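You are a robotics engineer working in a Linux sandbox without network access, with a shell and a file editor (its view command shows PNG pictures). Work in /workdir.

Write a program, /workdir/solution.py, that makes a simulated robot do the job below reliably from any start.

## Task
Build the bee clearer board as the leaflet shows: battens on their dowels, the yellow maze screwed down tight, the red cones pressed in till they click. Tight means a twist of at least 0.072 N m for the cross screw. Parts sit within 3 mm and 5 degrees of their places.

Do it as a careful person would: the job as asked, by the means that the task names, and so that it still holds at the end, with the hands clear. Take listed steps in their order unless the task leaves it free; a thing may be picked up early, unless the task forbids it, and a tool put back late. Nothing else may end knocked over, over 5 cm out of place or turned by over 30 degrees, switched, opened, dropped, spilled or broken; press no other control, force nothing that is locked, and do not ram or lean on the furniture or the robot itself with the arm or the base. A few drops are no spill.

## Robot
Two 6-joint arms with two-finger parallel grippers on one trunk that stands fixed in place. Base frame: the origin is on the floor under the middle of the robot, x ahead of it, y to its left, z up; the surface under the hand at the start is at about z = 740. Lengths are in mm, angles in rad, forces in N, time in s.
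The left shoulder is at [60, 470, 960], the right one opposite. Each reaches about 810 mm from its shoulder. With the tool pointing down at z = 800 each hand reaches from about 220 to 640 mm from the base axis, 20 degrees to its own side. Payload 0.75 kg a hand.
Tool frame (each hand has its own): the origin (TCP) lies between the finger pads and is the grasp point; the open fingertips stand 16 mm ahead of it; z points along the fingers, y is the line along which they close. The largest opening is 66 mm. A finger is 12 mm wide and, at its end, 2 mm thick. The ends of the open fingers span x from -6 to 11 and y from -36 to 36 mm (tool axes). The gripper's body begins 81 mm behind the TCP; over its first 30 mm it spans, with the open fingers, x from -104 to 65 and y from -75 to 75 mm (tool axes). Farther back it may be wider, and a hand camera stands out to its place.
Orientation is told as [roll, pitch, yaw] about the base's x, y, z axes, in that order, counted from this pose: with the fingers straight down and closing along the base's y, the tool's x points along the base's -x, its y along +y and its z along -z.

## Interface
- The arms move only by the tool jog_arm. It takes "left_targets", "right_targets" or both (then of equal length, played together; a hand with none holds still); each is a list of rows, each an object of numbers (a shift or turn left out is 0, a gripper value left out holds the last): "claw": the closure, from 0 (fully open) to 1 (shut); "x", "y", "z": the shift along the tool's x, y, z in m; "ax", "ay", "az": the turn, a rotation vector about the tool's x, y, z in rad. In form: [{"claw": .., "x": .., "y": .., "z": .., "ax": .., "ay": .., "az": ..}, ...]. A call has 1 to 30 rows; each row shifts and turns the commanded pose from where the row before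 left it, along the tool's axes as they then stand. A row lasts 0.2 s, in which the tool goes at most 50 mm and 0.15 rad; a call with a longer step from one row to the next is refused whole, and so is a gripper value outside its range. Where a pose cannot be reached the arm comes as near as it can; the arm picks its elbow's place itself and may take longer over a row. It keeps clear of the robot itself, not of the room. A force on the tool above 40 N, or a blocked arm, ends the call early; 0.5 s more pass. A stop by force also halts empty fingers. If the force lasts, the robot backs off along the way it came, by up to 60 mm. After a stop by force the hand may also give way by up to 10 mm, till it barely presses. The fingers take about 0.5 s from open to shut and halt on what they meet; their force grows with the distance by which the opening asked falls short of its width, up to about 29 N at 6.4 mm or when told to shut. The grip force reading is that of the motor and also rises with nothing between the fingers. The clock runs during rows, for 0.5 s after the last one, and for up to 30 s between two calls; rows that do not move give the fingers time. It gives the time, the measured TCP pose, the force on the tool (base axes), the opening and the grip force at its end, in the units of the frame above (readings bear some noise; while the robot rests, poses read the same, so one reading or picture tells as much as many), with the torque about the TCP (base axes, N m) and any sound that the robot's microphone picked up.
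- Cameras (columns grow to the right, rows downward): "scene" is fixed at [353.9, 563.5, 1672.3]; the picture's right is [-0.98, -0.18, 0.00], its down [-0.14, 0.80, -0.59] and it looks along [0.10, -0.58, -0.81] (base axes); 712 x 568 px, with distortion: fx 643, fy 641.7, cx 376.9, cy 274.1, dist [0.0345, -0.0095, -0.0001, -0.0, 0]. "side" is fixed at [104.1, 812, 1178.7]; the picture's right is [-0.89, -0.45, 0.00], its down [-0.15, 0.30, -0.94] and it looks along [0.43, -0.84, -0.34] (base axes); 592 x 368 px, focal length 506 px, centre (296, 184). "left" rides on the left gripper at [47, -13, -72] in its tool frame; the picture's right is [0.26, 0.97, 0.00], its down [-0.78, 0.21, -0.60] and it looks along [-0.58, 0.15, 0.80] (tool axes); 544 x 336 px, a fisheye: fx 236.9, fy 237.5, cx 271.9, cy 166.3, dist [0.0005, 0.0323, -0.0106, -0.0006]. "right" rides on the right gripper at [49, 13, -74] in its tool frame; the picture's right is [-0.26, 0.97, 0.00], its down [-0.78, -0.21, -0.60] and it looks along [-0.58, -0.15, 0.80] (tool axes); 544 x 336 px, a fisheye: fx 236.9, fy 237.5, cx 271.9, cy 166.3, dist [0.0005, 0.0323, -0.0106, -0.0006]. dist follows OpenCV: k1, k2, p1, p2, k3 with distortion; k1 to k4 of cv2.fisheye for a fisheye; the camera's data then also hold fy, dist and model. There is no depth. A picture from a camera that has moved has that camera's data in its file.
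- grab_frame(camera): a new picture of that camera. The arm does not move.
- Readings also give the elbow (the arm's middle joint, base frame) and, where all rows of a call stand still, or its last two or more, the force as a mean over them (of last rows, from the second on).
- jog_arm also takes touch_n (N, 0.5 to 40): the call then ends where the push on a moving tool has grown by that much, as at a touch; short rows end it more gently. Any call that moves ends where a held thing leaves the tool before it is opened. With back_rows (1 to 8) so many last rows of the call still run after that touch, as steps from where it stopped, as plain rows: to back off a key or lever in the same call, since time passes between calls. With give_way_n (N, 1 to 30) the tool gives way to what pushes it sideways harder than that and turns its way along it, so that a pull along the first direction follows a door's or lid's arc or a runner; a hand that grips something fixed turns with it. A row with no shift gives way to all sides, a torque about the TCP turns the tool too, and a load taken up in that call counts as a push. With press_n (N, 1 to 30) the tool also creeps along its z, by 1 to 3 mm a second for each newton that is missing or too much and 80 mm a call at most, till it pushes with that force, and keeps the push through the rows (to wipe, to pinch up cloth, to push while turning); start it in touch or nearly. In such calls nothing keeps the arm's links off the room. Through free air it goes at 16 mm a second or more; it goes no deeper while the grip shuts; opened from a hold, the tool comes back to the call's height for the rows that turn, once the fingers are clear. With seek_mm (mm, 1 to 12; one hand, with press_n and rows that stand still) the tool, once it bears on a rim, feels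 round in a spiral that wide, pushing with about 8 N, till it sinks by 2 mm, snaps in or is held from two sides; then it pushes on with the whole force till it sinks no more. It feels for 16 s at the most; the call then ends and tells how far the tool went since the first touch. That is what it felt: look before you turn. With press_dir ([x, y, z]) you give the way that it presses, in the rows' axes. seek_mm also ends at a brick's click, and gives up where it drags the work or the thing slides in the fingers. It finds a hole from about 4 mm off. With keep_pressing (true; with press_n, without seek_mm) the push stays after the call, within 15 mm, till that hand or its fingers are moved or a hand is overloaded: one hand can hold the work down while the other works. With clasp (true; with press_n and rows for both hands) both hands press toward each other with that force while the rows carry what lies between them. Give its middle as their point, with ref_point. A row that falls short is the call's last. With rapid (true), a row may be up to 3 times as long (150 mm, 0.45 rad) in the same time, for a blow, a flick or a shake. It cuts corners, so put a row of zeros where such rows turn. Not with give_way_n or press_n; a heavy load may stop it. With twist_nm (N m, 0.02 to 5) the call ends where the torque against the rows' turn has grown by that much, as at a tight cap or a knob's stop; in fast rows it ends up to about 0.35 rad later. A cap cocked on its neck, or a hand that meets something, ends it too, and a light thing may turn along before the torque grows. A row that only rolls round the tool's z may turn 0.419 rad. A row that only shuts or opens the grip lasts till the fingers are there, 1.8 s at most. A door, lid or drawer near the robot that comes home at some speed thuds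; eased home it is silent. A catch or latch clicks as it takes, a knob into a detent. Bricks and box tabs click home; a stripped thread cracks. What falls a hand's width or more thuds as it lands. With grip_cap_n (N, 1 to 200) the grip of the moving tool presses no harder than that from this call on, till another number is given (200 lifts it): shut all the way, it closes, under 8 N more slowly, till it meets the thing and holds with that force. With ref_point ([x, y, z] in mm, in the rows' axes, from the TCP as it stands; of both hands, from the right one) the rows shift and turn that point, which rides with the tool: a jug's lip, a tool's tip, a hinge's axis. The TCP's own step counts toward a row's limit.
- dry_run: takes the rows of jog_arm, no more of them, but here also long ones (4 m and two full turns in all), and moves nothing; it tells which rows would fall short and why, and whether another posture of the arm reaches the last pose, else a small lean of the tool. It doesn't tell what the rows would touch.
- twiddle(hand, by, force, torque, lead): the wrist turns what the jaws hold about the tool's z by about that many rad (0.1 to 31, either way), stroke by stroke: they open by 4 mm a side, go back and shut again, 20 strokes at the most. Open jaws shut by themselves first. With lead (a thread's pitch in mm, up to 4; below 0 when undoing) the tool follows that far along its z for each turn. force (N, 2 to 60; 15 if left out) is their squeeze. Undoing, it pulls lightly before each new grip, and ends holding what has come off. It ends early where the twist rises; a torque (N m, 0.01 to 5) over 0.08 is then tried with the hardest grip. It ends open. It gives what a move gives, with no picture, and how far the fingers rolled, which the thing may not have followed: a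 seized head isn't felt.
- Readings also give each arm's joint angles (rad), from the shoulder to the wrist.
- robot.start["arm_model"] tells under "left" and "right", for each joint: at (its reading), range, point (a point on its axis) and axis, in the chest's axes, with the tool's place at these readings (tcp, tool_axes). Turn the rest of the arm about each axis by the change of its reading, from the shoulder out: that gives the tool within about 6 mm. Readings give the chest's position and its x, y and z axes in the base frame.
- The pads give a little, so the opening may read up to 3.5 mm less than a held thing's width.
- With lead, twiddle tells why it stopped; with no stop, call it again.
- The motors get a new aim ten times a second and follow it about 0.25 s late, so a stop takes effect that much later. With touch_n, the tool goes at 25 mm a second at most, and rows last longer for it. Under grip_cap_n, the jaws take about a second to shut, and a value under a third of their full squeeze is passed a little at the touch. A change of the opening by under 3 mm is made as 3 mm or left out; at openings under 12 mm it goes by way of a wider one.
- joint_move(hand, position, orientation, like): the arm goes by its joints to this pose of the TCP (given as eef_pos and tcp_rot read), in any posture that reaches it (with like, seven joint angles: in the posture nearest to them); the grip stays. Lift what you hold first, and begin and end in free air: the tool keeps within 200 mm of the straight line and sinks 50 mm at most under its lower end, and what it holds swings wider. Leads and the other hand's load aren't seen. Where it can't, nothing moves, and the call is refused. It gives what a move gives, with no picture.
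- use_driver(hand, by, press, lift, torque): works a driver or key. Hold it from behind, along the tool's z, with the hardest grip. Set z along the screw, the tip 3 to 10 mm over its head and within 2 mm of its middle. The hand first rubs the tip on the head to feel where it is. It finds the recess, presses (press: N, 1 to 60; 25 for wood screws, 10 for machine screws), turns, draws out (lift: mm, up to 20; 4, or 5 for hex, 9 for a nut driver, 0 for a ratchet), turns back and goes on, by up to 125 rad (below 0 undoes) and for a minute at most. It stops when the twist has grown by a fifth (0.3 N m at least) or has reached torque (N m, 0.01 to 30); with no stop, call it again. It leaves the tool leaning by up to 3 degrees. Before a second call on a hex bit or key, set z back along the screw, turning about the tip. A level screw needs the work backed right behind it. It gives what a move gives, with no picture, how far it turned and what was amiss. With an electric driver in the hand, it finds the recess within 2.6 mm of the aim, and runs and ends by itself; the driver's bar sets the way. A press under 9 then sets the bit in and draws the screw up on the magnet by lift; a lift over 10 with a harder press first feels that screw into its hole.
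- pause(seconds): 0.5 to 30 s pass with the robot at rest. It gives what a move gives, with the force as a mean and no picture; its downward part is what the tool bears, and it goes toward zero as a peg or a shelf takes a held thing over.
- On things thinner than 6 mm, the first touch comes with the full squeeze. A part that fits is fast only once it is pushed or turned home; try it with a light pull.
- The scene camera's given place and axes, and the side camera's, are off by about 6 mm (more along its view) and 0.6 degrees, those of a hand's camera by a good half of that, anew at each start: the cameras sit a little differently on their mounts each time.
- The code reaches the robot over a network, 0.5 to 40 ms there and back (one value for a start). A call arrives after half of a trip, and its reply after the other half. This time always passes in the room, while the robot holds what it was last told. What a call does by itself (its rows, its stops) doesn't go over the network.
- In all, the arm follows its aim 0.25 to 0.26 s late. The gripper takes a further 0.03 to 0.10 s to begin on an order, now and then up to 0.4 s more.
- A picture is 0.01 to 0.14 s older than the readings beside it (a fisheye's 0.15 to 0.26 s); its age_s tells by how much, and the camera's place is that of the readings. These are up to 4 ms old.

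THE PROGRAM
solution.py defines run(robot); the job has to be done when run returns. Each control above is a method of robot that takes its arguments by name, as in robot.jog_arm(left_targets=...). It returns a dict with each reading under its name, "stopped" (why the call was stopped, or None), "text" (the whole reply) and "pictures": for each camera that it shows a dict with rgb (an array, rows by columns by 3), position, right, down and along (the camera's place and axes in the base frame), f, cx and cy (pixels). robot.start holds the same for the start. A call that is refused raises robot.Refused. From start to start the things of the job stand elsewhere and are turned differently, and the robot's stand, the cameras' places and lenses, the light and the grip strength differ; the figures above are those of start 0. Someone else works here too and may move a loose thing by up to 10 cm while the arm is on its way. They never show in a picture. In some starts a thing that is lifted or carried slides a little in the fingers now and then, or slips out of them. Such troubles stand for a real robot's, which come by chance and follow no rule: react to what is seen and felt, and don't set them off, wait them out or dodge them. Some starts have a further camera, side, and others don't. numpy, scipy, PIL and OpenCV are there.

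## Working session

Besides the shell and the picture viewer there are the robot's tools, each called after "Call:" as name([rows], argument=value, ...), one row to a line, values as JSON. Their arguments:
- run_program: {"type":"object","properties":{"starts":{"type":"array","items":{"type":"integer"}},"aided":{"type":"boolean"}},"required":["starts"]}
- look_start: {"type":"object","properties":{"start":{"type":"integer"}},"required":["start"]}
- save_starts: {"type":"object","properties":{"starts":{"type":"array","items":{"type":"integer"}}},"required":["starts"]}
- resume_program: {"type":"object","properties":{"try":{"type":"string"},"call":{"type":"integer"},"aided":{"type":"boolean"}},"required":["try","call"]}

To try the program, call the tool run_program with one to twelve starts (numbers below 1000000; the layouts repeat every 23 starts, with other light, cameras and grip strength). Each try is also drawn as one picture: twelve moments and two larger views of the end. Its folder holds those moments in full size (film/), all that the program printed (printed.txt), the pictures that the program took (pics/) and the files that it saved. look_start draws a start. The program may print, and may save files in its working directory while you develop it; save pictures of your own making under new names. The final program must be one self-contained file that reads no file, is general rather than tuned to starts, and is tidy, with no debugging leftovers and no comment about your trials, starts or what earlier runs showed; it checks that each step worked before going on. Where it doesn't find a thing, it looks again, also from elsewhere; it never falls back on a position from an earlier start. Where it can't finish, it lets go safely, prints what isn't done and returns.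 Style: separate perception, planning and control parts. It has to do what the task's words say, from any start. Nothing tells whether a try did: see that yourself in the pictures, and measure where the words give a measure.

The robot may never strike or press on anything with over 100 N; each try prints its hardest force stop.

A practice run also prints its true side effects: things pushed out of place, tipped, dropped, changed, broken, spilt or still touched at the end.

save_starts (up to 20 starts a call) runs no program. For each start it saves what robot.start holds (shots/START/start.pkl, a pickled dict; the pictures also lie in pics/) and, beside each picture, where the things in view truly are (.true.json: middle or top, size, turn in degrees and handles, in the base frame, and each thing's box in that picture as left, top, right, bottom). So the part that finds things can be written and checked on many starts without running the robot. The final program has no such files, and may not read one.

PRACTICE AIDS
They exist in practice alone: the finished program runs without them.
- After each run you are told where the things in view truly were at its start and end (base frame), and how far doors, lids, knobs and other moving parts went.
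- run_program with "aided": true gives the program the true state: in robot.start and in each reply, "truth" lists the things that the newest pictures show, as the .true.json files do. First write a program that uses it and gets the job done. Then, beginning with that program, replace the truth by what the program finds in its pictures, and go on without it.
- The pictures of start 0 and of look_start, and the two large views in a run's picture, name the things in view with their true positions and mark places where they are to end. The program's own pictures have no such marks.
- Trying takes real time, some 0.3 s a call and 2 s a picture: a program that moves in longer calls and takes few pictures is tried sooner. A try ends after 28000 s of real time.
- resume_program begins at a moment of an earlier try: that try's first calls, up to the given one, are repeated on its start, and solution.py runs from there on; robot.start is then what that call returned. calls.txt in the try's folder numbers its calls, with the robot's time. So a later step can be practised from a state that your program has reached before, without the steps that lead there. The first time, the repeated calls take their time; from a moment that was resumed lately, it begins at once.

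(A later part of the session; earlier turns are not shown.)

```bash
cd /workdir && cat src/20_shapes* src/30_fit*
```

```text
# ======================================================================================
# The parts' shapes
# ======================================================================================
# A shape gives the edges that an eye sees as rows of (point, span, outward direction, tone) in
# its own axes, and blocks that tell what it hides.
# A tone weighs red, green and blue so that the part is higher than what lies outside the edge.

TABLE = 740.0
PALE = np.array([0.35, 0.25, 0.4])
DARK = -PALE
ORANGE = np.array([0.9, -0.35, -0.9])
LIT = np.array([0.9, 0.0, -0.9])
BROWN = np.array([1.0, 0.0, -1.5])
YELLOW = np.array([0.46, 0.46, -1.2])
BRIGHT_YELLOW = np.array([0.5, 0.6, -0.5])
STEEL = np.array([-0.4, -0.45, 0.9])
RED = np.array([0.6, -1.1, 0.0])


def line(start, end, outward, tone, step=3.0, weight=1.0):
    start, end = np.array(start, float), np.array(end, float)
    count = max(int(norm(end - start) / step), 2)
    edges = np.empty((count, 4, 3))
    edges[:, 0] = start + (np.arange(count)[:, None] + 0.5) / count * (end - start)
    edges[:, 1:] = weight * (end - start) / count, outward, tone
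    return edges


def ring(centre, radius, side, tone, count=20, weight=1.0):
    """A level circle: side is 1 round a disc and -1 round a hole."""
    angles = circle(count)
    radial = np.stack([np.cos(angles), np.sin(angles), 0 * angles], 1)
    spans = cross(EZ, radial) * weight * 2 * np.pi * radius / count
    return np.stack([centre + radius * radial, spans, side * radial, np.tile(tone, (count, 1))], 1)


def wall(start, end, bottom, top, eye, tone, step=3.0, brow=None):
    """The edges of an upright face whose outside is on the right of the way from start to end.

    A face that is turned to the eye shows its foot, and also its brow if that has a tone.
    """
    outward = cross(unit(np.array([*end, 0.0]) - (*start, 0)), EZ)
    facing = (eye - (*start, 0)) @ outward > 0
    shown = [(top, tone)] if not facing else [(bottom, tone)] + [(top, brow)] * (brow is not None)
    return np.concatenate([line((*start, z), (*end, z), outward, own, step, 1 / len(shown)) for z, own in shown])


def sides(corners):
    return zip(corners, corners[1:] + corners[:1])


def rectangle(half_length, half_width):
    return [(half_length, -half_width), (half_length, half_width),
            (-half_length, half_width), (-half_length, -half_width)]


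def blocked(eye, points, blocks, margin):
    """Which points are hidden from the eye by blocks that are grown by margin."""
    sight = points - eye
    sight[np.abs(sight) < 1e-9] = 1e-9
    low = (blocks[:, None, 0] - margin - eye) / sight
    high = (blocks[:, None, 1] + margin - eye) / sight
    enter, leave = np.minimum(low, high).max(-1), np.maximum(low, high).min(-1)
    return ((enter < leave) & (enter < 1) & (leave > 0)).any(0)


def moved_edges(frame, edges):
    result = edges.copy()
    result[:, :3] = edges[:, :3] @ frame[:3, :3].T
    result[:, 0] += frame[:3, 3]
    return result


def turned_silhouette(sections, eye, tone, step=2.0, foot=(0, 0, 0)):
    """The silhouette of a turned body, made of sections (z0, radius0, z1, radius1)."""
    eye = eye - foot
    towards, distance = unit(eye * [1, 1, 0]), max(norm(eye[:2]), 1e-6)
    pieces = []
    for z0, r0, z1, r1 in sections:
        slope = (r1 - r0) / (z1 - z0)
        grazing = (r0 + slope * (eye[2] - z0)) / distance
        for side in (1, -1) if abs(grazing) < 1 else ():
            radial = rot_z(side * np.arccos(grazing)) @ towards
            pieces.append(line(r0 * radial + z0 * EZ, r1 * radial + z1 * EZ,
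                               radial - slope * EZ, tone, step))
        for z, radius in ((z0, r0), (z1, r1)):
            rim = ring(z * EZ, radius, 1, tone, int(max(12, 2 * np.pi * radius / step)))
            rim[:, 2] = unit(cross(rim[:, 1], rim[:, 0] - eye))
            centre = (z0 + z1) / 2 * EZ
            rim[:, 2] *= np.sign(np.sum(rim[:, 2] * (rim[:, 0] - centre), 1))[:, None]
            pieces.append(rim)
    edges = np.concatenate(pieces)
    sight = edges[:, 0] + 0.3 * unit(edges[:, 2]) - eye
    rise, clear = np.where(np.abs(sight[:, 2]) < 1e-6, 1e-6, sight[:, 2]), True
    for z0, r0, z1, r1 in sections:
        first, last = np.clip(np.sort([(z0 - eye[2]) / rise, (z1 - eye[2]) / rise], axis=0), 0.5, 1.5)
        along = eye + np.linspace(first, last, 30)[..., None] * sight
        inside = norm(along[..., :2]) < r0 + (r1 - r0) / (z1 - z0) * (along[..., 2] - z0)
        clear &= ~(inside.any(0) & (last > first))
    return moved_edges(pose(foot), edges[clear])


def turned_blocks(sections):
    return np.array([[(-r, -r, z0), (r, r, z1)] for z0, r0, z1, r1 in sections
                     for r in [0.45 * (r0 + r1)]])


class Board:
    """Origin in the middle of the top face, x along the length."""

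    name = "board"
    HALF, THICK = np.array([260.0, 105.0]), 9.0
    DOWEL, DOWEL_HEIGHT = np.array([250.0, 95.0]), 17.0
    PEG, PEG_HEIGHT, INSERT = 42.0, 7.0, 70.0
    CONE_HOLES = [(x, y) for x in (170.0, -170.0) for y in (38.0, -38.0)]

    def __init__(self):
        self.dowels = [np.array([sx * self.DOWEL[0], sy * self.DOWEL[1], 0])
                       for sx in (1, -1) for sy in (1, -1)]
        self.pegs = [side * self.PEG * EX for side in (1, -1)]
        self.flat = np.concatenate(
            [wall(a, b, 0, 0, np.zeros(3), PALE, 4) for a, b in sides(rectangle(*self.HALF))]
            + [ring(np.zeros(3), 14.0, -1, PALE)]
            + [ring(np.array([x, y, 0]), 13.0, -1, PALE) for x, y in self.CONE_HOLES]
            + [ring(side * self.INSERT * EX, 5.0, 1, -EZ, 12) for side in (1, -1)])
        self.blocks = np.array(
            [[(*-self.HALF, -self.THICK), (*self.HALF, 0)]]
            + [[at - (3, 3, 0), at + (3, 3, self.DOWEL_HEIGHT)] for at in self.dowels]
            + [[at - (2.5, 2.5, 0), at + (2.5, 2.5, self.PEG_HEIGHT)] for at in self.pegs])

    def edges(self, eye):
        return self.flat[~blocked(eye, self.flat[:, 0], self.blocks[1:], 0.5)]


class Batten:
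    """Origin in the middle of the underside, x along the length; each end is halved."""

    WIDTH, HEIGHT, LAP, HOLE = 20.0, 18.0, 20.4, 3.2
    GRIPPED = (14, 22)

    def __init__(self, name, length, laps_below):
        self.name, self.half, self.pitch = name, length / 2, length / 2 - 10
        self.shoulder, w, h = self.half - self.LAP, self.WIDTH / 2, self.HEIGHT
        self.lap = (0, h / 2) if laps_below else (h / 2, h)
        self.holes = np.array([(side * self.pitch, 0, self.lap[0]) for side in (1, -1)])
        self.blocks = np.array([[(-self.shoulder, -w, 0), (self.shoulder, w, h)],
                                [(self.shoulder, -w, self.lap[0]), (self.half, w, self.lap[1])],
                                [(-self.half, -w, self.lap[0]), (-self.shoulder, w, self.lap[1])]])

    def _one_half(self, eye):
        w, s, e = self.WIDTH / 2, self.shoulder, self.half
        lap = [(s, -w), (e, -w), (e, w), (s, w)]
        return np.concatenate(
            [wall(a, b, *self.lap, eye, ORANGE, 2) for a, b in zip(lap, lap[1:])]
            + [wall(a, b, 0, self.HEIGHT, eye, ORANGE, 4) for a, b in (((0, -w), (s, -w)), ((s, w), (0, w)))]
            + [ring(np.array([self.pitch, 0, self.lap[1]]), self.HOLE, -1, LIT, 14)])

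    def edges(self, eye):
        turn = pose(axes=rot_z(np.pi))
        edges = np.concatenate([self._one_half(eye), moved_edges(turn, self._one_half(apply(turn, eye)))])
        return edges[~blocked(eye, edges[:, 0], self.blocks, -0.3)]


class Maze:
    """Origin in the middle of the underside, x along the length."""

    name = "maze"
    HEIGHT, PEG_HOLE, SCREW_HOLE = 10.0, 2.5, 2.45
    GRIPPED = (50, 58)
    CORNERS = [(82, -9), (82, 9), (18, 28), (-18, 28), (-82, 9), (-82, -9), (-18, -28), (18, -28)]

    def __init__(self):
        self.holes = np.array([side * Board.PEG * EX for side in (1, -1)])
        self.rings = [ring(np.array([side * x, 0, self.HEIGHT]), radius, -1, BRIGHT_YELLOW, 12, 2)
                      for side in (1, -1)
                      for x, radius in ((Board.PEG, self.PEG_HOLE), (Board.INSERT, self.SCREW_HOLE))]
        self.blocks = np.array([[(-x, -y, 0), (x, y, self.HEIGHT)]
                                for x, y in ((82, 12), (68, 17), (50, 23), (30, 28))], float)

    def edges(self, eye):
        return np.concatenate([wall(a, b, 0, self.HEIGHT, eye, YELLOW, brow=BRIGHT_YELLOW)
                               for a, b in sides(self.CORNERS)] + self.rings)


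class Cone:
    """Origin in the middle of the flange's underside, z towards the tip."""

    name = "cone"
    COLLAR, FLANGE, BAND, TIP, BAND_RADIUS = 6.2, 2.0, 13.3, 45.8, 14.7
    LYING_TILT, LYING_HEIGHT = deg(106.5), 17.0
    SECTIONS = [(-COLLAR, 12.4, 0, 12.4), (0, 17.9, FLANGE, 17.9), (FLANGE, BAND_RADIUS, BAND, 14.1),
                (BAND, 14.0, 30, 9.2), (30, 9.2, TIP, 4.7)]
    GRIPPED = (22, 38)
    blocks, holes = turned_blocks(SECTIONS), np.array([-COLLAR * EZ])

    def edges(self, eye):
        return turned_silhouette(self.SECTIONS, eye, RED)


class Screw:
    """Origin in the middle of the head's underside, z up."""

    name = "screw"
    LENGTH, HEAD, HEAD_RADIUS, PITCH = 16.0, 4.0, 4.3, 0.8
    STANDING = 5.0                          # how proud its head stands when the thread first bears
    SECTIONS = [(-LENGTH, 1.8, 0.8 - LENGTH, 2.3), (0.8 - LENGTH, 2.3, 0, 2.3),
                (0, HEAD_RADIUS, 3.0, HEAD_RADIUS), (3.0, HEAD_RADIUS, HEAD, 3.5)]
    GRIPPED = (5.5, 10)
    blocks, holes = turned_blocks(SECTIONS[1:]), np.array([-LENGTH * EZ])

    def edges(self, eye):
        return turned_silhouette(self.SECTIONS, eye, STEEL, 0.8)


class ScrewBlock:
    """The block that the screws stand in. Origin in the middle of its underside."""

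    name = "screw block"
    HALF, HEIGHT = (42.0, 13.0), 12.0
    SCREWS = [np.array([x, 0, 20.0]) for x in (22.0, -22.0)]
    SCREW_BLOCKS = np.array([[at - (4, 4, 8), at + (4, 4, 4)] for at in SCREWS])
    blocks = np.array([[(-42, -13, 0), (42, 13, HEIGHT)]])

    def edges(self, eye):
        edges = np.concatenate([wall(a, b, 0, self.HEIGHT, eye, BROWN, 2.5) for a, b in sides(rectangle(*self.HALF))])
        return edges[~blocked(eye, edges[:, 0], self.SCREW_BLOCKS, 1.0)]


class Fingers:
    """The two fingers in the tool's axes; a finger's y counts from its pad."""

    TIP, PAD_MIDDLE, WIDEST = 16.0, 2.7, 66.0
    PAD = np.array([PAD_MIDDLE, 0, 10])
    LINES = [((8.68, 3.03, 14), (18.42, 23.3, -34), (1, 0.5, 0.3), 1.8),
             ((-3.26, 0.53, 11), (-23.31, 5.99, -45), (-1, -0.3, 0.3), 2.0),
             ((2, 0, 16), (7.5, 0, 16), (0, -0.3, 1), 0.7)]
    # Convex pieces, each between two rectangles (z, least x, most x, least y, most y).
    PIECES = [((16, -2.5, 8.4, 0, 2.4), (-38, -21, 19.3, 4, 25)),
              ((-38, -21, 20, 4, 25), (-48, -25, 27, 5, 27)),
              ((-48, -25, 27, 5, 27), (-58, -25, 27, 5, 26)),
              ((-58, -25, 24, 5, 26), (-80, -25, 23, 5, 25))]

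    def __init__(self, opening):
        self.opening = opening

    def _on_both(self, points):
        points = np.asarray(points, float) + (0, self.opening / 2, 0)
        return [points, points * (1, -1, 1)]

    def edges(self, eye):
        return np.concatenate([
            line(*ends, np.multiply(outward, (1, side, 1)), DARK, step)
            for start, end, outward, step in self.LINES
            for ends, side in zip(self._on_both([start, end]), (1, -1))])

    def hulls(self, layers=5):
        """Points that span each convex piece of each finger."""
        return [hull for low, high in self.PIECES for hull in self._on_both(
            [(x, y, z) for z, x0, x1, y0, y1 in np.linspace(low, high, layers)
             for x in np.linspace(x0, x1, 3) for y in (y0, y1)])]


BOARD, MAZE, CONE, SCREW, BLOCK = Board(), Maze(), Cone(), Screw(), ScrewBlock()
LONG = Batten("long batten", 520.0, laps_below=True)
SHORT = Batten("short batten", 210.0, laps_below=False)


Slot = collections.namedtuple("Slot", "name shape seats")       # seats: alike poses in the board's axes
SLOTS = (
    [Slot(f"{side} long batten", LONG, [pose((0, y, 0))])
     for side, y in (("near", Board.DOWEL[1]), ("far", -Board.DOWEL[1]))]
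    + [Slot(f"{side} short batten", SHORT, [flat_pose(x, 0, 0, yaw) for yaw in deg([90, -90])])
       for side, x in (("left", Board.DOWEL[0]), ("right", -Board.DOWEL[0]))]
    + [Slot("maze", MAZE, [flat_pose(0, 0, 0, yaw) for yaw in circle(2)])]
    + [Slot(f"{side} screw", SCREW, [flat_pose(x, 0, Maze.HEIGHT, yaw) for yaw in circle(24)])
       for side, x in (("left", Board.INSERT), ("right", -Board.INSERT))]
    + [Slot(f"cone {number + 1}", CONE, [flat_pose(x, y, 0, yaw) for yaw in circle(12)])
       for number, (x, y) in enumerate(Board.CONE_HOLES)])


class Lump:
    """Something that is only to be kept clear of."""

    name = "obstacle"

    def __init__(self, *blocks):
        self.blocks = np.array(blocks, float)


class Part:
    """A thing and where it is thought to be. It may ride on a carrier: the board or a hand."""

    def __init__(self, shape, local, carrier=None):
        self.shape, self.local, self.carrier = shape, local, carrier
        self.seat = None                    # its place on the board, once it is fitted there

    @property
    def frame(self):
        return self.local if self.carrier is None else self.carrier.frame @ self.local

    @frame.setter
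    def frame(self, frame):
        self.local = frame if self.carrier is None else inverse(self.carrier.frame) @ frame

    def ride(self, carrier):
        frame, self.carrier = self.frame, carrier
        self.frame = frame


def hidden(eye, points, parts):
    """Which points the parts hide from the eye, or touch. The board blurs only those on its rim."""
    result = np.zeros(len(points), bool)
    for part in parts:
        to_local = inverse(part.frame)
        local = apply(to_local, points)
        result |= blocked(apply(to_local, eye), local, part.shape.blocks, -0.9 if part.shape is BOARD else 0.9)
        if part.shape is BOARD:
            result |= (np.abs(local[:, 2]) < 4) & (np.abs((np.abs(local[:, :2]) - Board.HALF).max(1)) < 3)
    return result


class Assembly:
    """The board with the parts that are fitted to it, as one shape."""

    def __init__(self, fitted):
        self.pieces = [Part(BOARD, pose())] + [Part(part.shape, part.local) for part in fitted]

    def edges(self, eye):
        visible = []
        for piece in self.pieces:
            if piece.shape not in (CONE, SCREW):
                edges = moved_edges(piece.frame, piece.shape.edges(apply(inverse(piece.frame), eye)))
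                others = [other for other in self.pieces if other is not piece]
                visible.append(edges[~hidden(eye, edges[:, 0], others)])
        return np.concatenate(visible)


def squared_up(shape, frame):
    """Of the poses that look alike, a long batten's with its x to the left and a tilted cone's with its y level."""
    if shape is LONG and frame[1, 0] < 0:
        return frame @ pose(axes=rot_z(np.pi))
    if shape is not CONE or tilt_of(frame) < 0.15:
        return frame
    return pose(frame[:3, 3], rot_z(heading_of(frame[:3, 2])) @ rot_y(tilt_of(frame)))


def lying_cone(point, heading):
    """A cone that lies with its band over a point of a level face, the tip towards heading."""
    axes = rot_z(heading) @ rot_y(Cone.LYING_TILT)
    return pose(point + Cone.LYING_HEIGHT * EZ - 10 * axes[:, 2] * (1, 1, 0), axes)


def is_lying(frame):
    return tilt_of(frame) > 0.6
# ======================================================================================
# Perception: fitting shapes to pictures
# ======================================================================================

def spread(across, height, tilt, turn):
    """The covariance of a twist, from its standard deviations."""
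    return np.diag(np.square([across, across, height, tilt, tilt, turn]))


def carried(origin, point):
    """The matrix that retells a twist about origin as a twist about point."""
    matrix = np.eye(6)
    matrix[:3, 3:] = cross(np.eye(3), point - origin).T
    return matrix


class View:
    """A picture with its lens, its camera's pose and the pixels that show the room."""

    IMAGE_CIRCLE = 1.1

    def __init__(self, picture, camera):
        self.rgb = picture["rgb"].astype(np.float32)
        self.lens, self.camera = Lens(picture), camera
        self.usable = np.zeros(self.rgb.shape[:2], np.uint8)
        self.usable[3:-3, 3:-3] = 1
        if self.lens.fisheye:
            rows, columns = np.indices(self.usable.shape)
            radius = np.hypot(columns - self.lens.centre[0], rows - self.lens.centre[1])
            self.usable[radius > self.IMAGE_CIRCLE * self.lens.focal[0]] = 0

    @property
    def eye(self):
        return self.camera[:3, 3]

    def project(self, points):
        return self.lens.project((points - self.eye) @ self.camera[:3, :3])

    def sees(self, points):
        pixels = np.rint(self.project(points)).astype(int)
        columns, rows = np.moveaxis(np.clip(pixels, 0, self.lens.size - 1), -1, 0)
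        return (self.usable[rows, columns] > 0) & ((points - self.eye) @ self.camera[:3, 2] > 5)

    def sample(self, pixels):
        pixels = pixels.astype(np.float32)
        return cv2.remap(self.rgb, pixels[..., 0], pixels[..., 1], cv2.INTER_LINEAR,
                         borderMode=cv2.BORDER_REPLICATE)

    def hide_fingers(self, tool, opening):
        for hull in Fingers(opening).hulls():
            pixels = cv2.convexHull(np.rint(self.project(apply(tool, hull))).astype(np.int32))
            cv2.fillConvexPoly(self.usable, pixels, 0)
            cv2.polylines(self.usable, [pixels], True, 0, 4)


class Fit:
    """A shape's pose in one view, its covariance, and how much of the shape was found.

    The support is the share of the expected edges that were found. Of the edges that fix a level
    direction, weakest is the least share that was found and missed the greatest that was not.
    """

    def __init__(self, frame, covariance, search=None, on_edge=None):
        self.frame, self.covariance = frame, covariance
        self.found, self.support, self.weakest, self.missed = 0.0, 0.0, 0.0, 1.0
        if search is not None:
            self.found = search.worth[on_edge].sum()
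            self.support = self.found / max(search.worth.sum(), 1)
            shares = np.linalg.inv(search.hold() + 0.5 * np.eye(2))
            self.weakest = np.linalg.eigvals(shares @ search.hold(on_edge)).real.min()
            self.missed = np.linalg.eigvals(shares @ search.hold(~on_edge)).real.max()

    def good(self, support=0.65, found=30):
        return self.support >= support and self.found >= found


class EdgeSearch:
    """The tone's drops across each visible edge of a shape, within a reach in pixels."""

    LEAST_DROP, EDGE_NOISE = 9.0, 0.55

    def __init__(self, view, shape, frame, others):
        edges = moved_edges(frame, shape.edges(apply(inverse(frame), view.eye)))
        points = edges[:, 0]
        keep = view.sees(points)
        keep[keep] = ~hidden(view.eye, points[keep], others)
        edges, points = edges[keep], points[keep]
        pixels = view.project(points)
        along = (view.project(points + 0.1 * edges[:, 1]) - pixels) / 0.1
        normals = unit(along)[:, ::-1] * (1, -1)
        outward = np.sum(normals * (view.project(points + 0.3 * edges[:, 2]) - pixels), 1)
        normals *= np.sign(outward)[:, None]
        gradient = np.stack([np.sum(normals * (view.project(points + 0.1 * axis) - pixels), 1) / 0.1
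                             for axis in np.eye(3)], 1)
        self.view, self.pixels, self.normals, self.tones = view, pixels, normals, edges[:, 3]
        self.jacobian = np.hstack([gradient, cross(points - frame[:3, 3], gradient)])
        # Samples that crowd into the same pixels must not count as independent.
        self.worth = np.minimum(norm(along) / 4, 1.5)

    def hold(self, chosen=slice(None)):
        """How firmly the chosen edges fix the shape in the two level directions."""
        level = unit(self.jacobian[chosen, :2])
        return level.T * self.worth[chosen] @ level

    def uncertainty(self, covariance):
        """How far, in pixels, most edges may lie from where they are expected."""
        variances = np.sum(self.jacobian @ covariance * self.jacobian, 1)
        return np.sqrt(np.percentile(variances, 85))

    def scan(self, reach):
        steps = np.arange(-reach - 1, reach + 1.01, 0.5)
        across = self.pixels[:, None] + steps[:, None] * self.normals[:, None]
        sideways = self.normals[:, None, ::-1] * (1, -1)
        colours = sum(self.view.sample(across + side * sideways) for side in (-0.8, 0, 0.8)) / 3
        tone = np.einsum("nsc,nc->ns", colours, self.tones)
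        self.drops = np.maximum(tone[:, :-4] + tone[:, 1:-3] - tone[:, 3:-1] - tone[:, 4:], 0) / 2
        self.steps = steps[2:-2]

    def best_guess(self, mean, covariance, blur, rng):
        """The twist that lays most edges on drops, by drawing and narrowing."""
        scores = ndimage.gaussian_filter1d(np.tanh(self.drops / 40), 2 * blur, axis=1)
        scores *= self.worth[:, None]
        scores[:, [0, -1]] = 0
        rows = np.arange(0, len(scores), 1 + len(scores) // 150)
        floor = 1e-4 * covariance
        for _ in range(4):
            twists = rng.multivariate_normal(mean, covariance, 700, check_valid="ignore")
            index = np.rint((twists @ self.jacobian[rows].T - self.steps[0]) * 2).astype(int)
            total = scores[rows, np.clip(index, 0, len(self.steps) - 1)].sum(1)
            best = twists[np.argsort(-total)[:25]]
            mean, covariance = best.mean(0), 1.3 * np.cov(best.T) + floor
        return mean

    def match(self, twist, slack):
        """For each edge the offset of the likeliest drop, and its weight."""
        drops, expected = self.drops, self.jacobian @ twist
        peaks = (drops >= np.roll(drops, 1, 1)) & (drops >= np.roll(drops, -1, 1))
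        nearness = np.exp(-0.125 * ((self.steps - expected[:, None]) / slack) ** 2)
        index = np.clip((drops * peaks * nearness).argmax(1), 1, len(self.steps) - 2)
        before, peak, after = (drops[np.arange(len(index)), index + k] for k in (-1, 0, 1))
        bend = np.minimum(before - 2 * peak + after, -1e-6)
        offsets = self.steps[index] + 0.5 * np.clip(0.5 * (before - after) / bend, -1, 1)
        weights = (peak > self.LEAST_DROP) / (1 + ((offsets - expected) / slack) ** 2) ** 2
        return offsets, weights * self.worth


def fit_shape(view, shape, start, prior, others=(), seed=0):
    """Moves a shape from its start pose, within the prior covariance, onto the view's edges."""
    rng, information = np.random.default_rng(seed), np.linalg.inv(prior)
    frame, doubt, reach, rounds_at_finest = start, prior, None, 0
    while rounds_at_finest < 2:
        search = EdgeSearch(view, shape, frame, others)
        if len(search.pixels) < 6:
            return Fit(start, prior)
        reach = min(2.5 * search.uncertainty(prior), 40) if reach is None else reach / 2.2
        reach = max(np.ceil(reach), 3)
        rounds_at_finest += reach == 3
        search.scan(reach)
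        so_far, twist = twist_between(start, frame), np.zeros(6)
        if reach > 4:
            twist = search.best_guess(twist, doubt, reach / 8, rng)
        for slack in (reach / 6 + 0.5, reach / 12 + 0.6, 0.8, 0.8):
            offsets, weights = search.match(twist, slack)
            weighted = search.jacobian.T * weights / search.EDGE_NOISE ** 2
            covariance = np.linalg.inv(information + weighted @ search.jacobian)
            twist = covariance @ (weighted @ offsets - information @ so_far)
        frame, doubt = nudged(frame, twist), doubt / 5 + covariance
    offsets, weights = search.match(twist, 1.0)
    on_edge = weights > 0.25 * search.worth
    fit = Fit(frame, covariance, search, on_edge)
    fit.search, fit.on_edge, fit.offsets = search, on_edge, offsets - search.jacobian @ twist  # DEV
    return fit


def best_fit(view, shape, starts, prior, others=()):
    """The best of the fits from several start poses."""
    fits = []
    for seed, start in enumerate(starts):
        fits.append(fit_shape(view, shape, start, prior, others, seed))
        if fits[-1].good(0.9, 20) and fits[-1].missed < 0.4:
            break
    return max(fits, key=lambda fit: fit.support ** 2 * np.sqrt(fit.found))
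```

```bash
cd /workdir && cat src/70_hands* src/90_job*
```

```text
# ======================================================================================
# Control: taking, carrying and fitting parts
# ======================================================================================

class Hold:
    """A part in one hand or in both, with each tool's pose in the part's axes."""

    def __init__(self, part, grips):
        self.part, self.arms, self.origin = part, list(grips), part.frame
        self.grips = {arm: grip.tool for arm, grip in grips.items()}
        self.opening = min(grip.opening for grip in grips.values())
        self.widths = {arm: arm.opening for arm in grips}
        part.carrier, part.seat = self.arms[0], None
        self.regrip(self.arms[0], self.grips[self.arms[0]])

    def regrip(self, arm, grip):
        self.grips[arm] = grip
        self.part.local = inverse(self.grips[self.arms[0]])

    def expected(self, arm):
        """The part's pose by this hand's grip, and in line with the other hand if that holds it too."""
        frame, pivot = arm.tool @ inverse(self.grips[arm]), apply(arm.tool, Fingers.PAD)
        for other in set(self.arms) - {arm}:
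            assumed, actual = (unit(apply(tool, Fingers.PAD) - pivot) for tool in (frame @ self.grips[other], other.tool))
            frame = pose(pivot, rot(cross(assumed, actual))) @ shifted(frame, -pivot)
        return frame

    def tools(self, frame):
        """The tools' poses that bring the part to this pose."""
        return {arm: frame @ grip for arm, grip in self.grips.items()}

    def slipped(self):
        return [arm for arm, width in self.widths.items() if arm.opening < 0.55 * width]


def all_raised(tools, height):
    return {arm: raised(tool, height) for arm, tool in tools.items()}


class Hands:
    """The basic things that the hands do with parts."""

    HOVER, LIFT, CARRYING_SPEED = 38.0, 32.0, 0.7

    def __init__(self, rig, room, sight):
        self.rig, self.room, self.sight, self.board = rig, room, sight, sight.board
        self.hold = None

    def travel(self, arm, tool, opening=None):
        """Takes a tool to a pose, over whatever is in the way."""
        load = self.hold.part if self.hold and arm in self.hold.arms else None
        stations = route(arm, arm.joints_for(tool), self.room, load)
        self.rig.swing_through(arm, stations, self.CARRYING_SPEED if load else 1.0, opening=opening)
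        note("travel", len(stations), twist_between(tool, arm.tool) * [1, 1, 1, 1e3, 1e3, 1e3])  # DEV

    def rise(self, arms, height):
        self.rig.glide({arm: raised(arm.tool, height) for arm in arms})

    def park(self, arm):
        """Moves a hand up and aside, out of the other's way."""
        rest = pose(arm.shoulder * (0, 0.9, 0) + (370, 0, 960), DOWN)
        if norm(arm.tool[:3, 3] - rest[:3, 3]) > 30:
            self.travel(arm, rest)

    def make_room_for(self, arms):
        for arm in self.rig.arms.values():
            if arm not in arms:
                self.park(arm)

    def reach_round(self, part, grips):
        """Brings open fingers round a part, having looked at it from close by."""
        self.make_room_for(grips)
        expected = {arm: part.frame @ grip.tool for arm, grip in grips.items()}
        for arm, grip in grips.items():
            self.travel(arm, raised(expected[arm], self.HOVER), grip.opening)
        goals = {arm: self.sight.locate(arm, self.rig.look(arm), part) @ grip.tool for arm, grip in grips.items()}
        if any(norm(arm.misses(goal, [np.zeros(3)])[0, :2]) > 3 for arm, goal in goals.items()):
            self.rig.glide(all_raised(goals, 24))
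        self.rig.glide(all_raised(goals, 7))
        self.rig.glide(goals, free=False)
        self.rig.settle(goals, 1.1, 1.1, tries=4)
        note("reached", [twist_between(arm.tool, goal) * [1, 1, 1, 1e3, 1e3, 1e3] for arm, goal in goals.items()])  # DEV

    def shut_on(self, arms, shape):
        self.rig.set_opening(arms, 0, grip_cap_n=20 if shape is CONE else 200)
        note("shut", [arm.opening for arm in arms], [self.rig.reply[a.hand + "_gripper_force"] for a in arms])  # DEV
        if not all(shape.GRIPPED[0] < arm.opening < shape.GRIPPED[1] for arm in arms):
            raise Mishap(f"the fingers did not close on the {shape.name}")

    def take(self, part, grips):
        self.reach_round(part, grips)
        self.shut_on(grips, part.shape)
        arm, grip = next(iter(grips.items()))
        if part.shape is CONE and is_lying(part.frame) and arm.opening > 2 * Cone.BAND_RADIUS + 2:
            grips = {arm: grip._replace(tool=raised(grip.tool, 3.5))}       # from the thin flange to the band
            self.rig.set_opening([arm], grip.opening)
            self.rig.glide({arm: part.frame @ grips[arm].tool}, free=False)
            self.shut_on(grips, CONE)
        self.hold = Hold(part, grips)
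        self.rise(grips, self.LIFT)
        self.check_hold()

    def check_hold(self):
        if self.hold.slipped():
            raise Mishap(f"the {self.hold.part.shape.name} slipped from the fingers")

    def carry(self, frame):
        """Takes the held part to a pose."""
        tools = self.hold.tools(frame)
        if len(tools) == 1:
            self.travel(*tools.popitem())
        else:
            start = self.hold.part.frame
            height = max(start[2, 3], frame[2, 3], TABLE + Board.THICK + Board.DOWEL_HEIGHT + 14)
            for station in (raised(start, height - start[2, 3]), raised(frame, height - frame[2, 3])):
                self.rig.glide(self.hold.tools(station), self.CARRYING_SPEED)
            self.rig.glide(tools)
        self.check_hold()

    def release(self):
        """Opens the fingers and draws them up."""
        hold, self.hold = self.hold, None
        hold.part.ride(self.board if resting_height(hold.part.frame[:3, 3], self.board) > TABLE else None)
        self.rig.set_opening(hold.arms, hold.opening)
        self.rise(hold.arms, self.HOVER)

    def put_down(self, frame):
        """Sets the held part down at a pose and lets go of it."""
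        hold = self.hold
        self.carry(raised(frame, 22))
        for arm in hold.arms:
            self.sight.held(arm, self.rig.look(arm), hold)
        self.rig.glide(hold.tools(raised(frame, 6)))
        self.rig.glide(hold.tools(raised(frame, -0.7)), free=False)
        note("put", twist_between(frame, hold.part.frame) * [1, 1, 1, 1e3, 1e3, 1e3])  # DEV
        self.release()
        hold.part.frame = at_rest(hold.part.shape, frame)
        self.sight.board_was_touched()

    def let_go(self):
        """Frees the hands after a mishap; a part that is still held is put back."""
        hold = self.hold
        with contextlib.suppress(Mishap):
            if hold is not None and not hold.slipped():
                self.rig.glide({arm: raised(arm.tool, 25) for arm in hold.arms})
                self.put_down(hold.origin)
        with contextlib.suppress(Mishap):
            if self.hold is not None and len(hold.slipped()) < len(hold.arms):
                height = resting_height(hold.part.frame[:3, 3], self.board) + 26
                self.rig.glide({arm: raised(arm.tool, min(height - arm.tool[2, 3], 0))
                                for arm in hold.arms if arm not in hold.slipped()}, 0.3, free=False)
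        if self.hold is not None:
            self.hold = None
            hold.part.ride(None)
        for arm in self.rig.arms.values():
            self.rig.set_opening([arm], min(arm.opening + 14, Fingers.WIDEST))
            if arm.tool[2, 3] < TABLE + 80:
                with contextlib.suppress(Mishap):
                    self.rise([arm], 45)
        self.sight.board_was_touched()

    def rake(self, part, arm, tools):
        """Leads the shut fingers along a stroke behind a part, having looked at it from close by."""
        self.make_room_for([arm])
        self.travel(arm, raised(tools[0], self.HOVER), 40)
        planned = inverse(part.frame)
        tools = self.sight.locate(arm, self.rig.look(arm), part) @ planned @ tools
        self.rig.glide({arm: raised(tools[0], 16)}, opening=0, grip_cap_n=10)
        self.rig.glide({arm: tools[0]}, 0.5, free=False)
        self.rig.settle({arm: tools[0]}, 3.0, 1.5, tries=3)
        self.rig.trace(arm, tools[1:], 4)
        self.rise([arm], self.HOVER)

    def pull_board(self, batten, grips, place):
        """Slides the board to a place by a batten that sits on its dowels."""
        self.reach_round(batten, grips)
        self.shut_on(grips, LONG)
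        shift = place @ inverse(self.board.frame)
        self.rig.glide({arm: shift @ arm.tool for arm in grips}, 0.3, free=False)
        self.board.frame = place
        self.sight.calibration.board_may_have_moved(4, 0.015)
        self.rig.set_opening(grips, min(grip.opening for grip in grips.values()))
        self.rise(grips, self.HOVER)
        for arm in grips:
            self.sight.board_in(arm, self.rig.look(arm))

    def _press_in(self, arm):
        """Presses on what is held, harder step by step. Tells whether it clicked."""
        start = arm.q
        with contextlib.suppress(Mishap):
            for force in (12, 17, 22, 26, 30, 34, 38):
                if self.rig.clicked:
                    break
                self.rig.swing({arm: arm.pressing(start, -force * EZ)}, free=False)
                note("press", force, arm.tool[:3, 3], arm.force, self.rig.clicked)  # DEV
        self.rig.swing({arm: arm.q}, free=False)
        return self.rig.clicked

    def _aim(self, seat):
        """Looks at the held part and the board. Returns the tools' poses that seat the part."""
        hold, goals = self.hold, {}
        for arm in hold.arms:
            view = self.rig.look(arm)
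            self.sight.held(arm, view, hold)
            goals[arm] = self.sight.board_in(arm, view) @ seat @ hold.grips[arm]
        return goals

    def _mating_points(self):
        """For each hand the points of the held part that it has to aim, in its tool's axes."""
        points = {arm: apply(inverse(grip), self.hold.part.shape.holes) for arm, grip in self.hold.grips.items()}
        if len(points) == 1:
            return points
        return {arm: own[[norm(own).argmin()]] for arm, own in points.items()}

    def _offsets(self, goals):
        """For each hand where its mating points are, counted from where the goals have them."""
        return {arm: -arm.misses(goals[arm], points) for arm, points in self._mating_points().items()}

    def height_over(self, goals):
        return max(offsets[:, 2].mean() for offsets in self._offsets(goals).values())

    def peck(self, mouths, attempt):
        """Dips the held part into its holes by the shoulders alone, which keep their line.

        Mouths are the tools' poses at which it just enters. Later attempts aim ever more beside them.
        """
        beside = 0.45 * np.sqrt(max(attempt - 1, 0)) * rot_z(2.4 * attempt)[:, 0]
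        mouths, points = {arm: shifted(mouth, beside) for arm, mouth in mouths.items()}, self._mating_points()
        speeds = {arm: carried(arm.tool[:3, 3], apply(arm.tool, own).mean(0))[:3] @ arm.kinematics.jacobian(arm.q)[:, 1]
                  for arm, own in points.items()}
        way = np.mean([speed / speed[2] for speed in speeds.values()], 0)
        self.rig.glide({arm: shifted(mouth, 2.8 * way) for arm, mouth in mouths.items()})
        for _ in range(5):
            heights = {arm: own[:, 2].mean() for arm, own in self._offsets(mouths).items()
                       if norm(own - own[:, 2:] * way).max() > 0.45 or not 1.2 < own[:, 2].mean() < 4.5}
            if not heights:
                break
            self.rig.swing({arm: arm.correction(shifted(mouths[arm], np.clip(height, 1.8, 4) * way), points[arm])
                            for arm, height in heights.items()})
        before = self._offsets(mouths)
        self.rig.swing({arm: arm.q - np.eye(6)[1] * (own[:, 2].mean() + 3) / speeds[arm][2]
                        for arm, own in before.items()}, free=False)
        note("peck", [own - own[:, 2:] * way for own in before.values()], list(self._offsets(mouths).values()))  # DEV

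    def mate(self, seat, depth):
        """Lowers the held part onto its seat on the board; it has to slide in by depth, a cone till it clicks."""
        hold = self.hold
        self.carry(raised(self.board.frame @ seat, depth + 14))
        goals, self.rig.clicked = self._aim(seat), False
        for attempt in range(12):
            self.rig.glide(all_raised(goals, depth + 4))
            goals = self._aim(seat)
            self.peck(all_raised(goals, depth), attempt)
            self.rig.glide(all_raised(goals, depth - 7), 0.1, free=False)
            note("down", list(self._offsets(goals).values()), [a.force for a in hold.arms])  # DEV
            self.sight.board_was_touched()
            self.check_hold()
            if hold.part.shape is CONE:
                if self.height_over(goals) < depth - 1.3 and self._press_in(hold.arms[0]) or self.rig.clicked:
                    return
            elif self.height_over(goals) < depth - 3:
                self.rig.glide(all_raised(goals, -2), 0.15, free=False)
                note("home", list(self._offsets(goals).values()), [a.force for a in hold.arms])  # DEV
                return
            self.rig.glide(all_raised(goals, depth + 8))
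            self.check_hold()
        raise Mishap(f"the {hold.part.shape.name} does not go onto its seat")

    def lap_in(self, seat):
        """Lays a short batten in between the long ones, and nudges it along till it drops on its dowels.

        Its shoulders have less play than a hand can aim for. So it is first brought in a little
        inside its seat, where the long battens stand at full height and guide the shoulders.
        """
        hold, (arm,) = self.hold, self.hold.arms
        camera = hold.grips[arm] @ arm.model.mount
        near, far = sorted(SHORT.holes, key=lambda hole: norm(hole - camera[:3, 3]))
        along, outward = unit(far - near), np.sign(seat[0, 3]) * seat[0, :3]

        def offset(ahead, out, near_up, far_up):
            turn = rot(cross(along, (far_up - near_up) * EZ) / norm(far - near))
            return pose(near + ahead * along + out * outward + near_up * EZ - turn @ near, turn)

        def tool(*offsets):
            return seated @ offset(*offsets) @ hold.grips[arm]

        def state():  # DEV
            m = apply(inverse(seated) @ arm.tool @ inverse(hold.grips[arm]), np.array([near, far])) - (near, far)  # DEV
            return np.c_[m @ along, m @ outward, m[:, 2]], arm.force  # DEV

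        for attempt in range(4):
            self.carry(self.board.frame @ seat @ offset(0, 27, 28, 28))
            seated = self._aim(seat)[arm] @ inverse(hold.grips[arm])
            self.rig.trace(arm, [tool(3.5, -5, 27, 33), tool(3.5, -5, 22, 31)])
            self.rig.settle({arm: tool(3.5, -5, 22, 31)}, 1.2, 1.5, self._mating_points(), 3)
            note("over", state())  # DEV
            self.rig.trace(arm, [tool(3.5, -5, 13, 23), tool(-3, -5, 13, 23), tool(-3, -5, 11, 11), tool(-1.5, -5, 8, 7)], 4)
            note("landed", state())  # DEV
            self.sight.board_was_touched()
            self.check_hold()
            if (apply(inverse(seated) @ hold.part.frame, SHORT.holes) - SHORT.holes)[:, 2].max() < 12.5:
                self.rig.set_opening([arm], SHORT.WIDTH + 4)
                self.rig.trace(arm, [tool(0, out, up, up) for out, up in
                                     ((-3, 8), (1, 7), (4.5, 6), (0, 5), (-4.5, 4), (0, 3), (5.5, 3), (0, 2), (-4, 2), (0, 1))], 4)
                note("home", state())  # DEV
                return
            self.rig.glide({arm: tool(0, -5, 28, 28)})
        raise Mishap("the short batten does not go between the long ones")


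# ======================================================================================
# The job
# ======================================================================================

class Job:
    """Fills the slots in the leaflet's order, and looks round anew after each mishap."""

    MISHAPS, STEPS = 14, 120

    def __init__(self, robot):
        self.rig, self.room = Rig(robot), Room()
        self.sight = Sight(self.rig, self.room)
        self.hands = Hands(self.rig, self.room, self.sight)
        self.screwing, self.survey = Screwing(self.hands), Survey(self.hands)
        self.arms, self.board = list(self.rig.arms.values()), self.sight.board
        self.planner = Planner(self.arms, self.room, self.board)
        self.place, self.tight, self.mishaps, self.rakes = None, [], 0, 0
        self.surveyed = self.inspected = False

    def run(self):
        for _ in range(self.STEPS):
            checkpoint(self)  # DEV
            try:
                if not self.step():
                    break
            except Mishap as mishap:
                print(f"Mishap: {mishap}.")
                note("MISHAP", mishap)  # DEV
                self.mishaps, self.surveyed = self.mishaps + 1, False
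                self.hands.let_go()
                if self.mishaps > self.MISHAPS:
                    break
        with contextlib.suppress(Mishap):
            self.hands.make_room_for([])
        undone = [slot.name for slot in SLOTS if not self.done(slot)]
        print("Not done: " + ", ".join(undone) + "." if undone else "The board is built.")

    def occupant(self, slot):
        return next((part for part in self.room.of(slot.shape) if part.seat is not None
                     and norm(part.seat[:3, 3] - slot.seats[0][:3, 3]) < 1), None)

    def done(self, slot):
        part = self.occupant(slot)
        return part is not None and (slot.shape is not SCREW or part in self.tight)

    def loose(self, shape):
        return [part for part in self.room.of(shape) if part.seat is None]

    def step(self):
        """Does the next thing that is to be done. Tells whether there was one."""
        pending = [slot for slot in SLOTS if not self.done(slot)]
        if not self.surveyed:
            self.survey.look_round()
            self.recognise_seated()
            self.surveyed = True
        elif not pending:
            if self.inspected:
                return False
            self.inspect()
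        elif pending[0] is not SLOTS[0] and not self.board_is_in_place():
            self.bring_board()
        else:
            self.work_on([slot for slot in pending if slot.shape is pending[0].shape])
        return True

    def board_is_in_place(self):
        return self.place is not None and norm(self.board.frame[:3, 3] - self.place[:3, 3]) < 25

    def work_on(self, slots):
        """Takes the nearest loose part a step towards one of these alike slots."""
        shape = slots[0].shape
        empty = [slot for slot in slots if self.occupant(slot) is None][:1 if shape is LONG else None]
        if not empty:
            screw = self.occupant(slots[0])
            self.screwing.drive(screw)
            self.tight.append(screw)
            return
        if not self.loose(shape):
            raise Mishap(f"no {shape.name} is to be found")
        pairs = sorted(itertools.product(self.loose(shape), empty), key=lambda pair: norm(
            pair[0].frame[:2, 3] - (self.board.frame @ pair[1].seats[0])[:2, 3]))
        if not any(self.advance(part, slot) for part, slot in pairs):
            raise Mishap(f"no {shape.name} can be taken where it lies")

    def advance(self, part, slot):
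        """Fits a part, or moves it to where that is easier. Tells whether there was a way."""
        note("WORK", slot.name, part.frame[:3, 3])  # DEV
        if part.shape is CONE and is_lying(part.frame):
            return self.shift(part, self.planner.righting(part, slot))
        move = direct = self.planner.fitting(part, slot)
        if part.shape is not SCREW and (direct is None or direct.cost > 2 * Planner.EASY):
            move = cheapest([direct, self.planner.relay(part, slot)])
        hard = move is None or move.cost > 2 * Planner.EASY + 6 * self.rakes
        if part.shape in (SHORT, MAZE) and hard and self.rake(part):
            return True
        if move is None or move is not direct:
            return self.shift(part, move)
        note("fit", [arm.hand for arm in move.grips], move.cost, [np.degrees(tilt_of(DOWN @ (part.frame @ grip.tool)[:3, :3])) for grip in move.grips.values()])  # DEV
        self.hands.take(part, move.grips)
        self.fit(part, min(slot.seats, key=lambda seat: np.abs(self.board.frame @ seat - move.target).sum()))
        return True

    def rake(self, part):
        """Swings an end of a part nearer. Tells whether there was a way."""
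        stroke = self.planner.raking(part)
        if stroke is None:
            return False
        self.hands.rake(part, *stroke)
        self.rakes, self.surveyed = self.rakes + 1, False
        return True

    def shift(self, part, move):
        """Carries out a move to a resting place. Tells whether there was one."""
        if move is None:
            return False
        note("shift", part.shape.name, [arm.hand for arm in move.grips], move.cost, move.target[:3, 3], np.degrees(tilt_of(move.target)))  # DEV
        self.hands.take(part, move.grips)
        self.hands.put_down(move.target)
        return True

    def bring_board(self):
        """Takes a step towards pulling the board within reach, since its far side is not."""
        place = self.planner.working_place()
        way = self.planner.board_way(place)
        intruders = [thing for thing in self.planner.intruders(way) if thing.shape in (LONG, SHORT, MAZE, CONE)]
        part = min(intruders, key=lambda thing: thing.shape is LONG, default=None)
        if part is None:
            batten = self.occupant(SLOTS[0])
            move = self.planner.two_handed(batten, place @ batten.seat)
            if move is None:
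                raise Mishap("the board is out of reach")
            self.hands.pull_board(batten, move.grips, place)
            self.place = place
        elif not self.shift(part, self.planner.ride(part) if part.shape is LONG else self.planner.clearing(part, way)):
            raise Mishap(f"the {part.shape.name} cannot be taken out of the board's way")

    def fit(self, part, seat):
        """Puts the held part onto its seat, and checks that it sits there."""
        if part.shape is SCREW:
            self.screwing.insert(seat)
            return
        if part.shape is SHORT:
            self.hands.lap_in(seat)
        else:
            self.hands.mate(seat, {LONG: Board.DOWEL_HEIGHT, MAZE: Board.PEG_HEIGHT, CONE: Cone.COLLAR}[part.shape])
        self.hands.release()
        if part.shape is CONE:
            part.seat = part.local = seat
        elif not self.sits(part, seat, (0.9, -0.5, 0)):
            raise Mishap(f"the {part.shape.name} does not sit on its seat")

    def sits(self, part, seat, turns):
        """Looks whether a part is on a seat, and notes it as fitted or as loose."""
        holes, found = apply(self.board.frame @ seat, part.shape.holes), part.frame
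        part.carrier, part.seat, part.local = self.board, seat, seat
        for point in holes if part.shape is LONG else [holes.mean(0)]:
            if not any(self._seems_to_sit(part, point, turn) for turn in turns):
                part.seat, part.frame = None, found
                return False
        return True

    def _seems_to_sit(self, part, point, turn):
        arm = min(self.arms, key=lambda arm: norm(arm.shoulder - point))
        tool = looking_at(arm, point, 175, turn * np.sign(arm.shoulder[1]), deg(24))
        if tool is None:
            return False
        self.hands.make_room_for([arm])
        self.hands.travel(arm, tool, Fingers.WIDEST)
        try:
            misses = self.sight.off_seat(arm, self.rig.look(arm), part, part.seat)
        except Mishap:
            return False
        near = norm(apply(part.frame, part.shape.holes) - point) < 130
        note("sits", part.shape.name, misses[near])  # DEV
        return misses[near].max() < 2.0

    def recognise_seated(self):
        """Counts battens and the maze as fitted where they are found on their seats."""
        for slot in SLOTS:
            for part, seat in itertools.product(self.loose(slot.shape), slot.seats):
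                points = [np.sort(apply(frame, slot.shape.holes), 0) for frame in (part.frame, self.board.frame @ seat)]
                if (slot.shape in (LONG, SHORT, MAZE) and self.occupant(slot) is None
                        and np.abs(points[0] - points[1])[:, :2].max() < 10):
                    self.sits(part, seat, (0.9, -0.5, 0))

    def inspect(self):
        """Checks that the short battens, which lie loose on top, have stayed down during the later steps."""
        for part in [self.occupant(slot) for slot in SLOTS if slot.shape is SHORT]:
            if not self.sits(part, part.seat, (-0.5, 0.9, 0)):
                raise Mishap("a short batten has left its seat")
        self.inspected = True


def run(robot):
    Job(robot).run()
```

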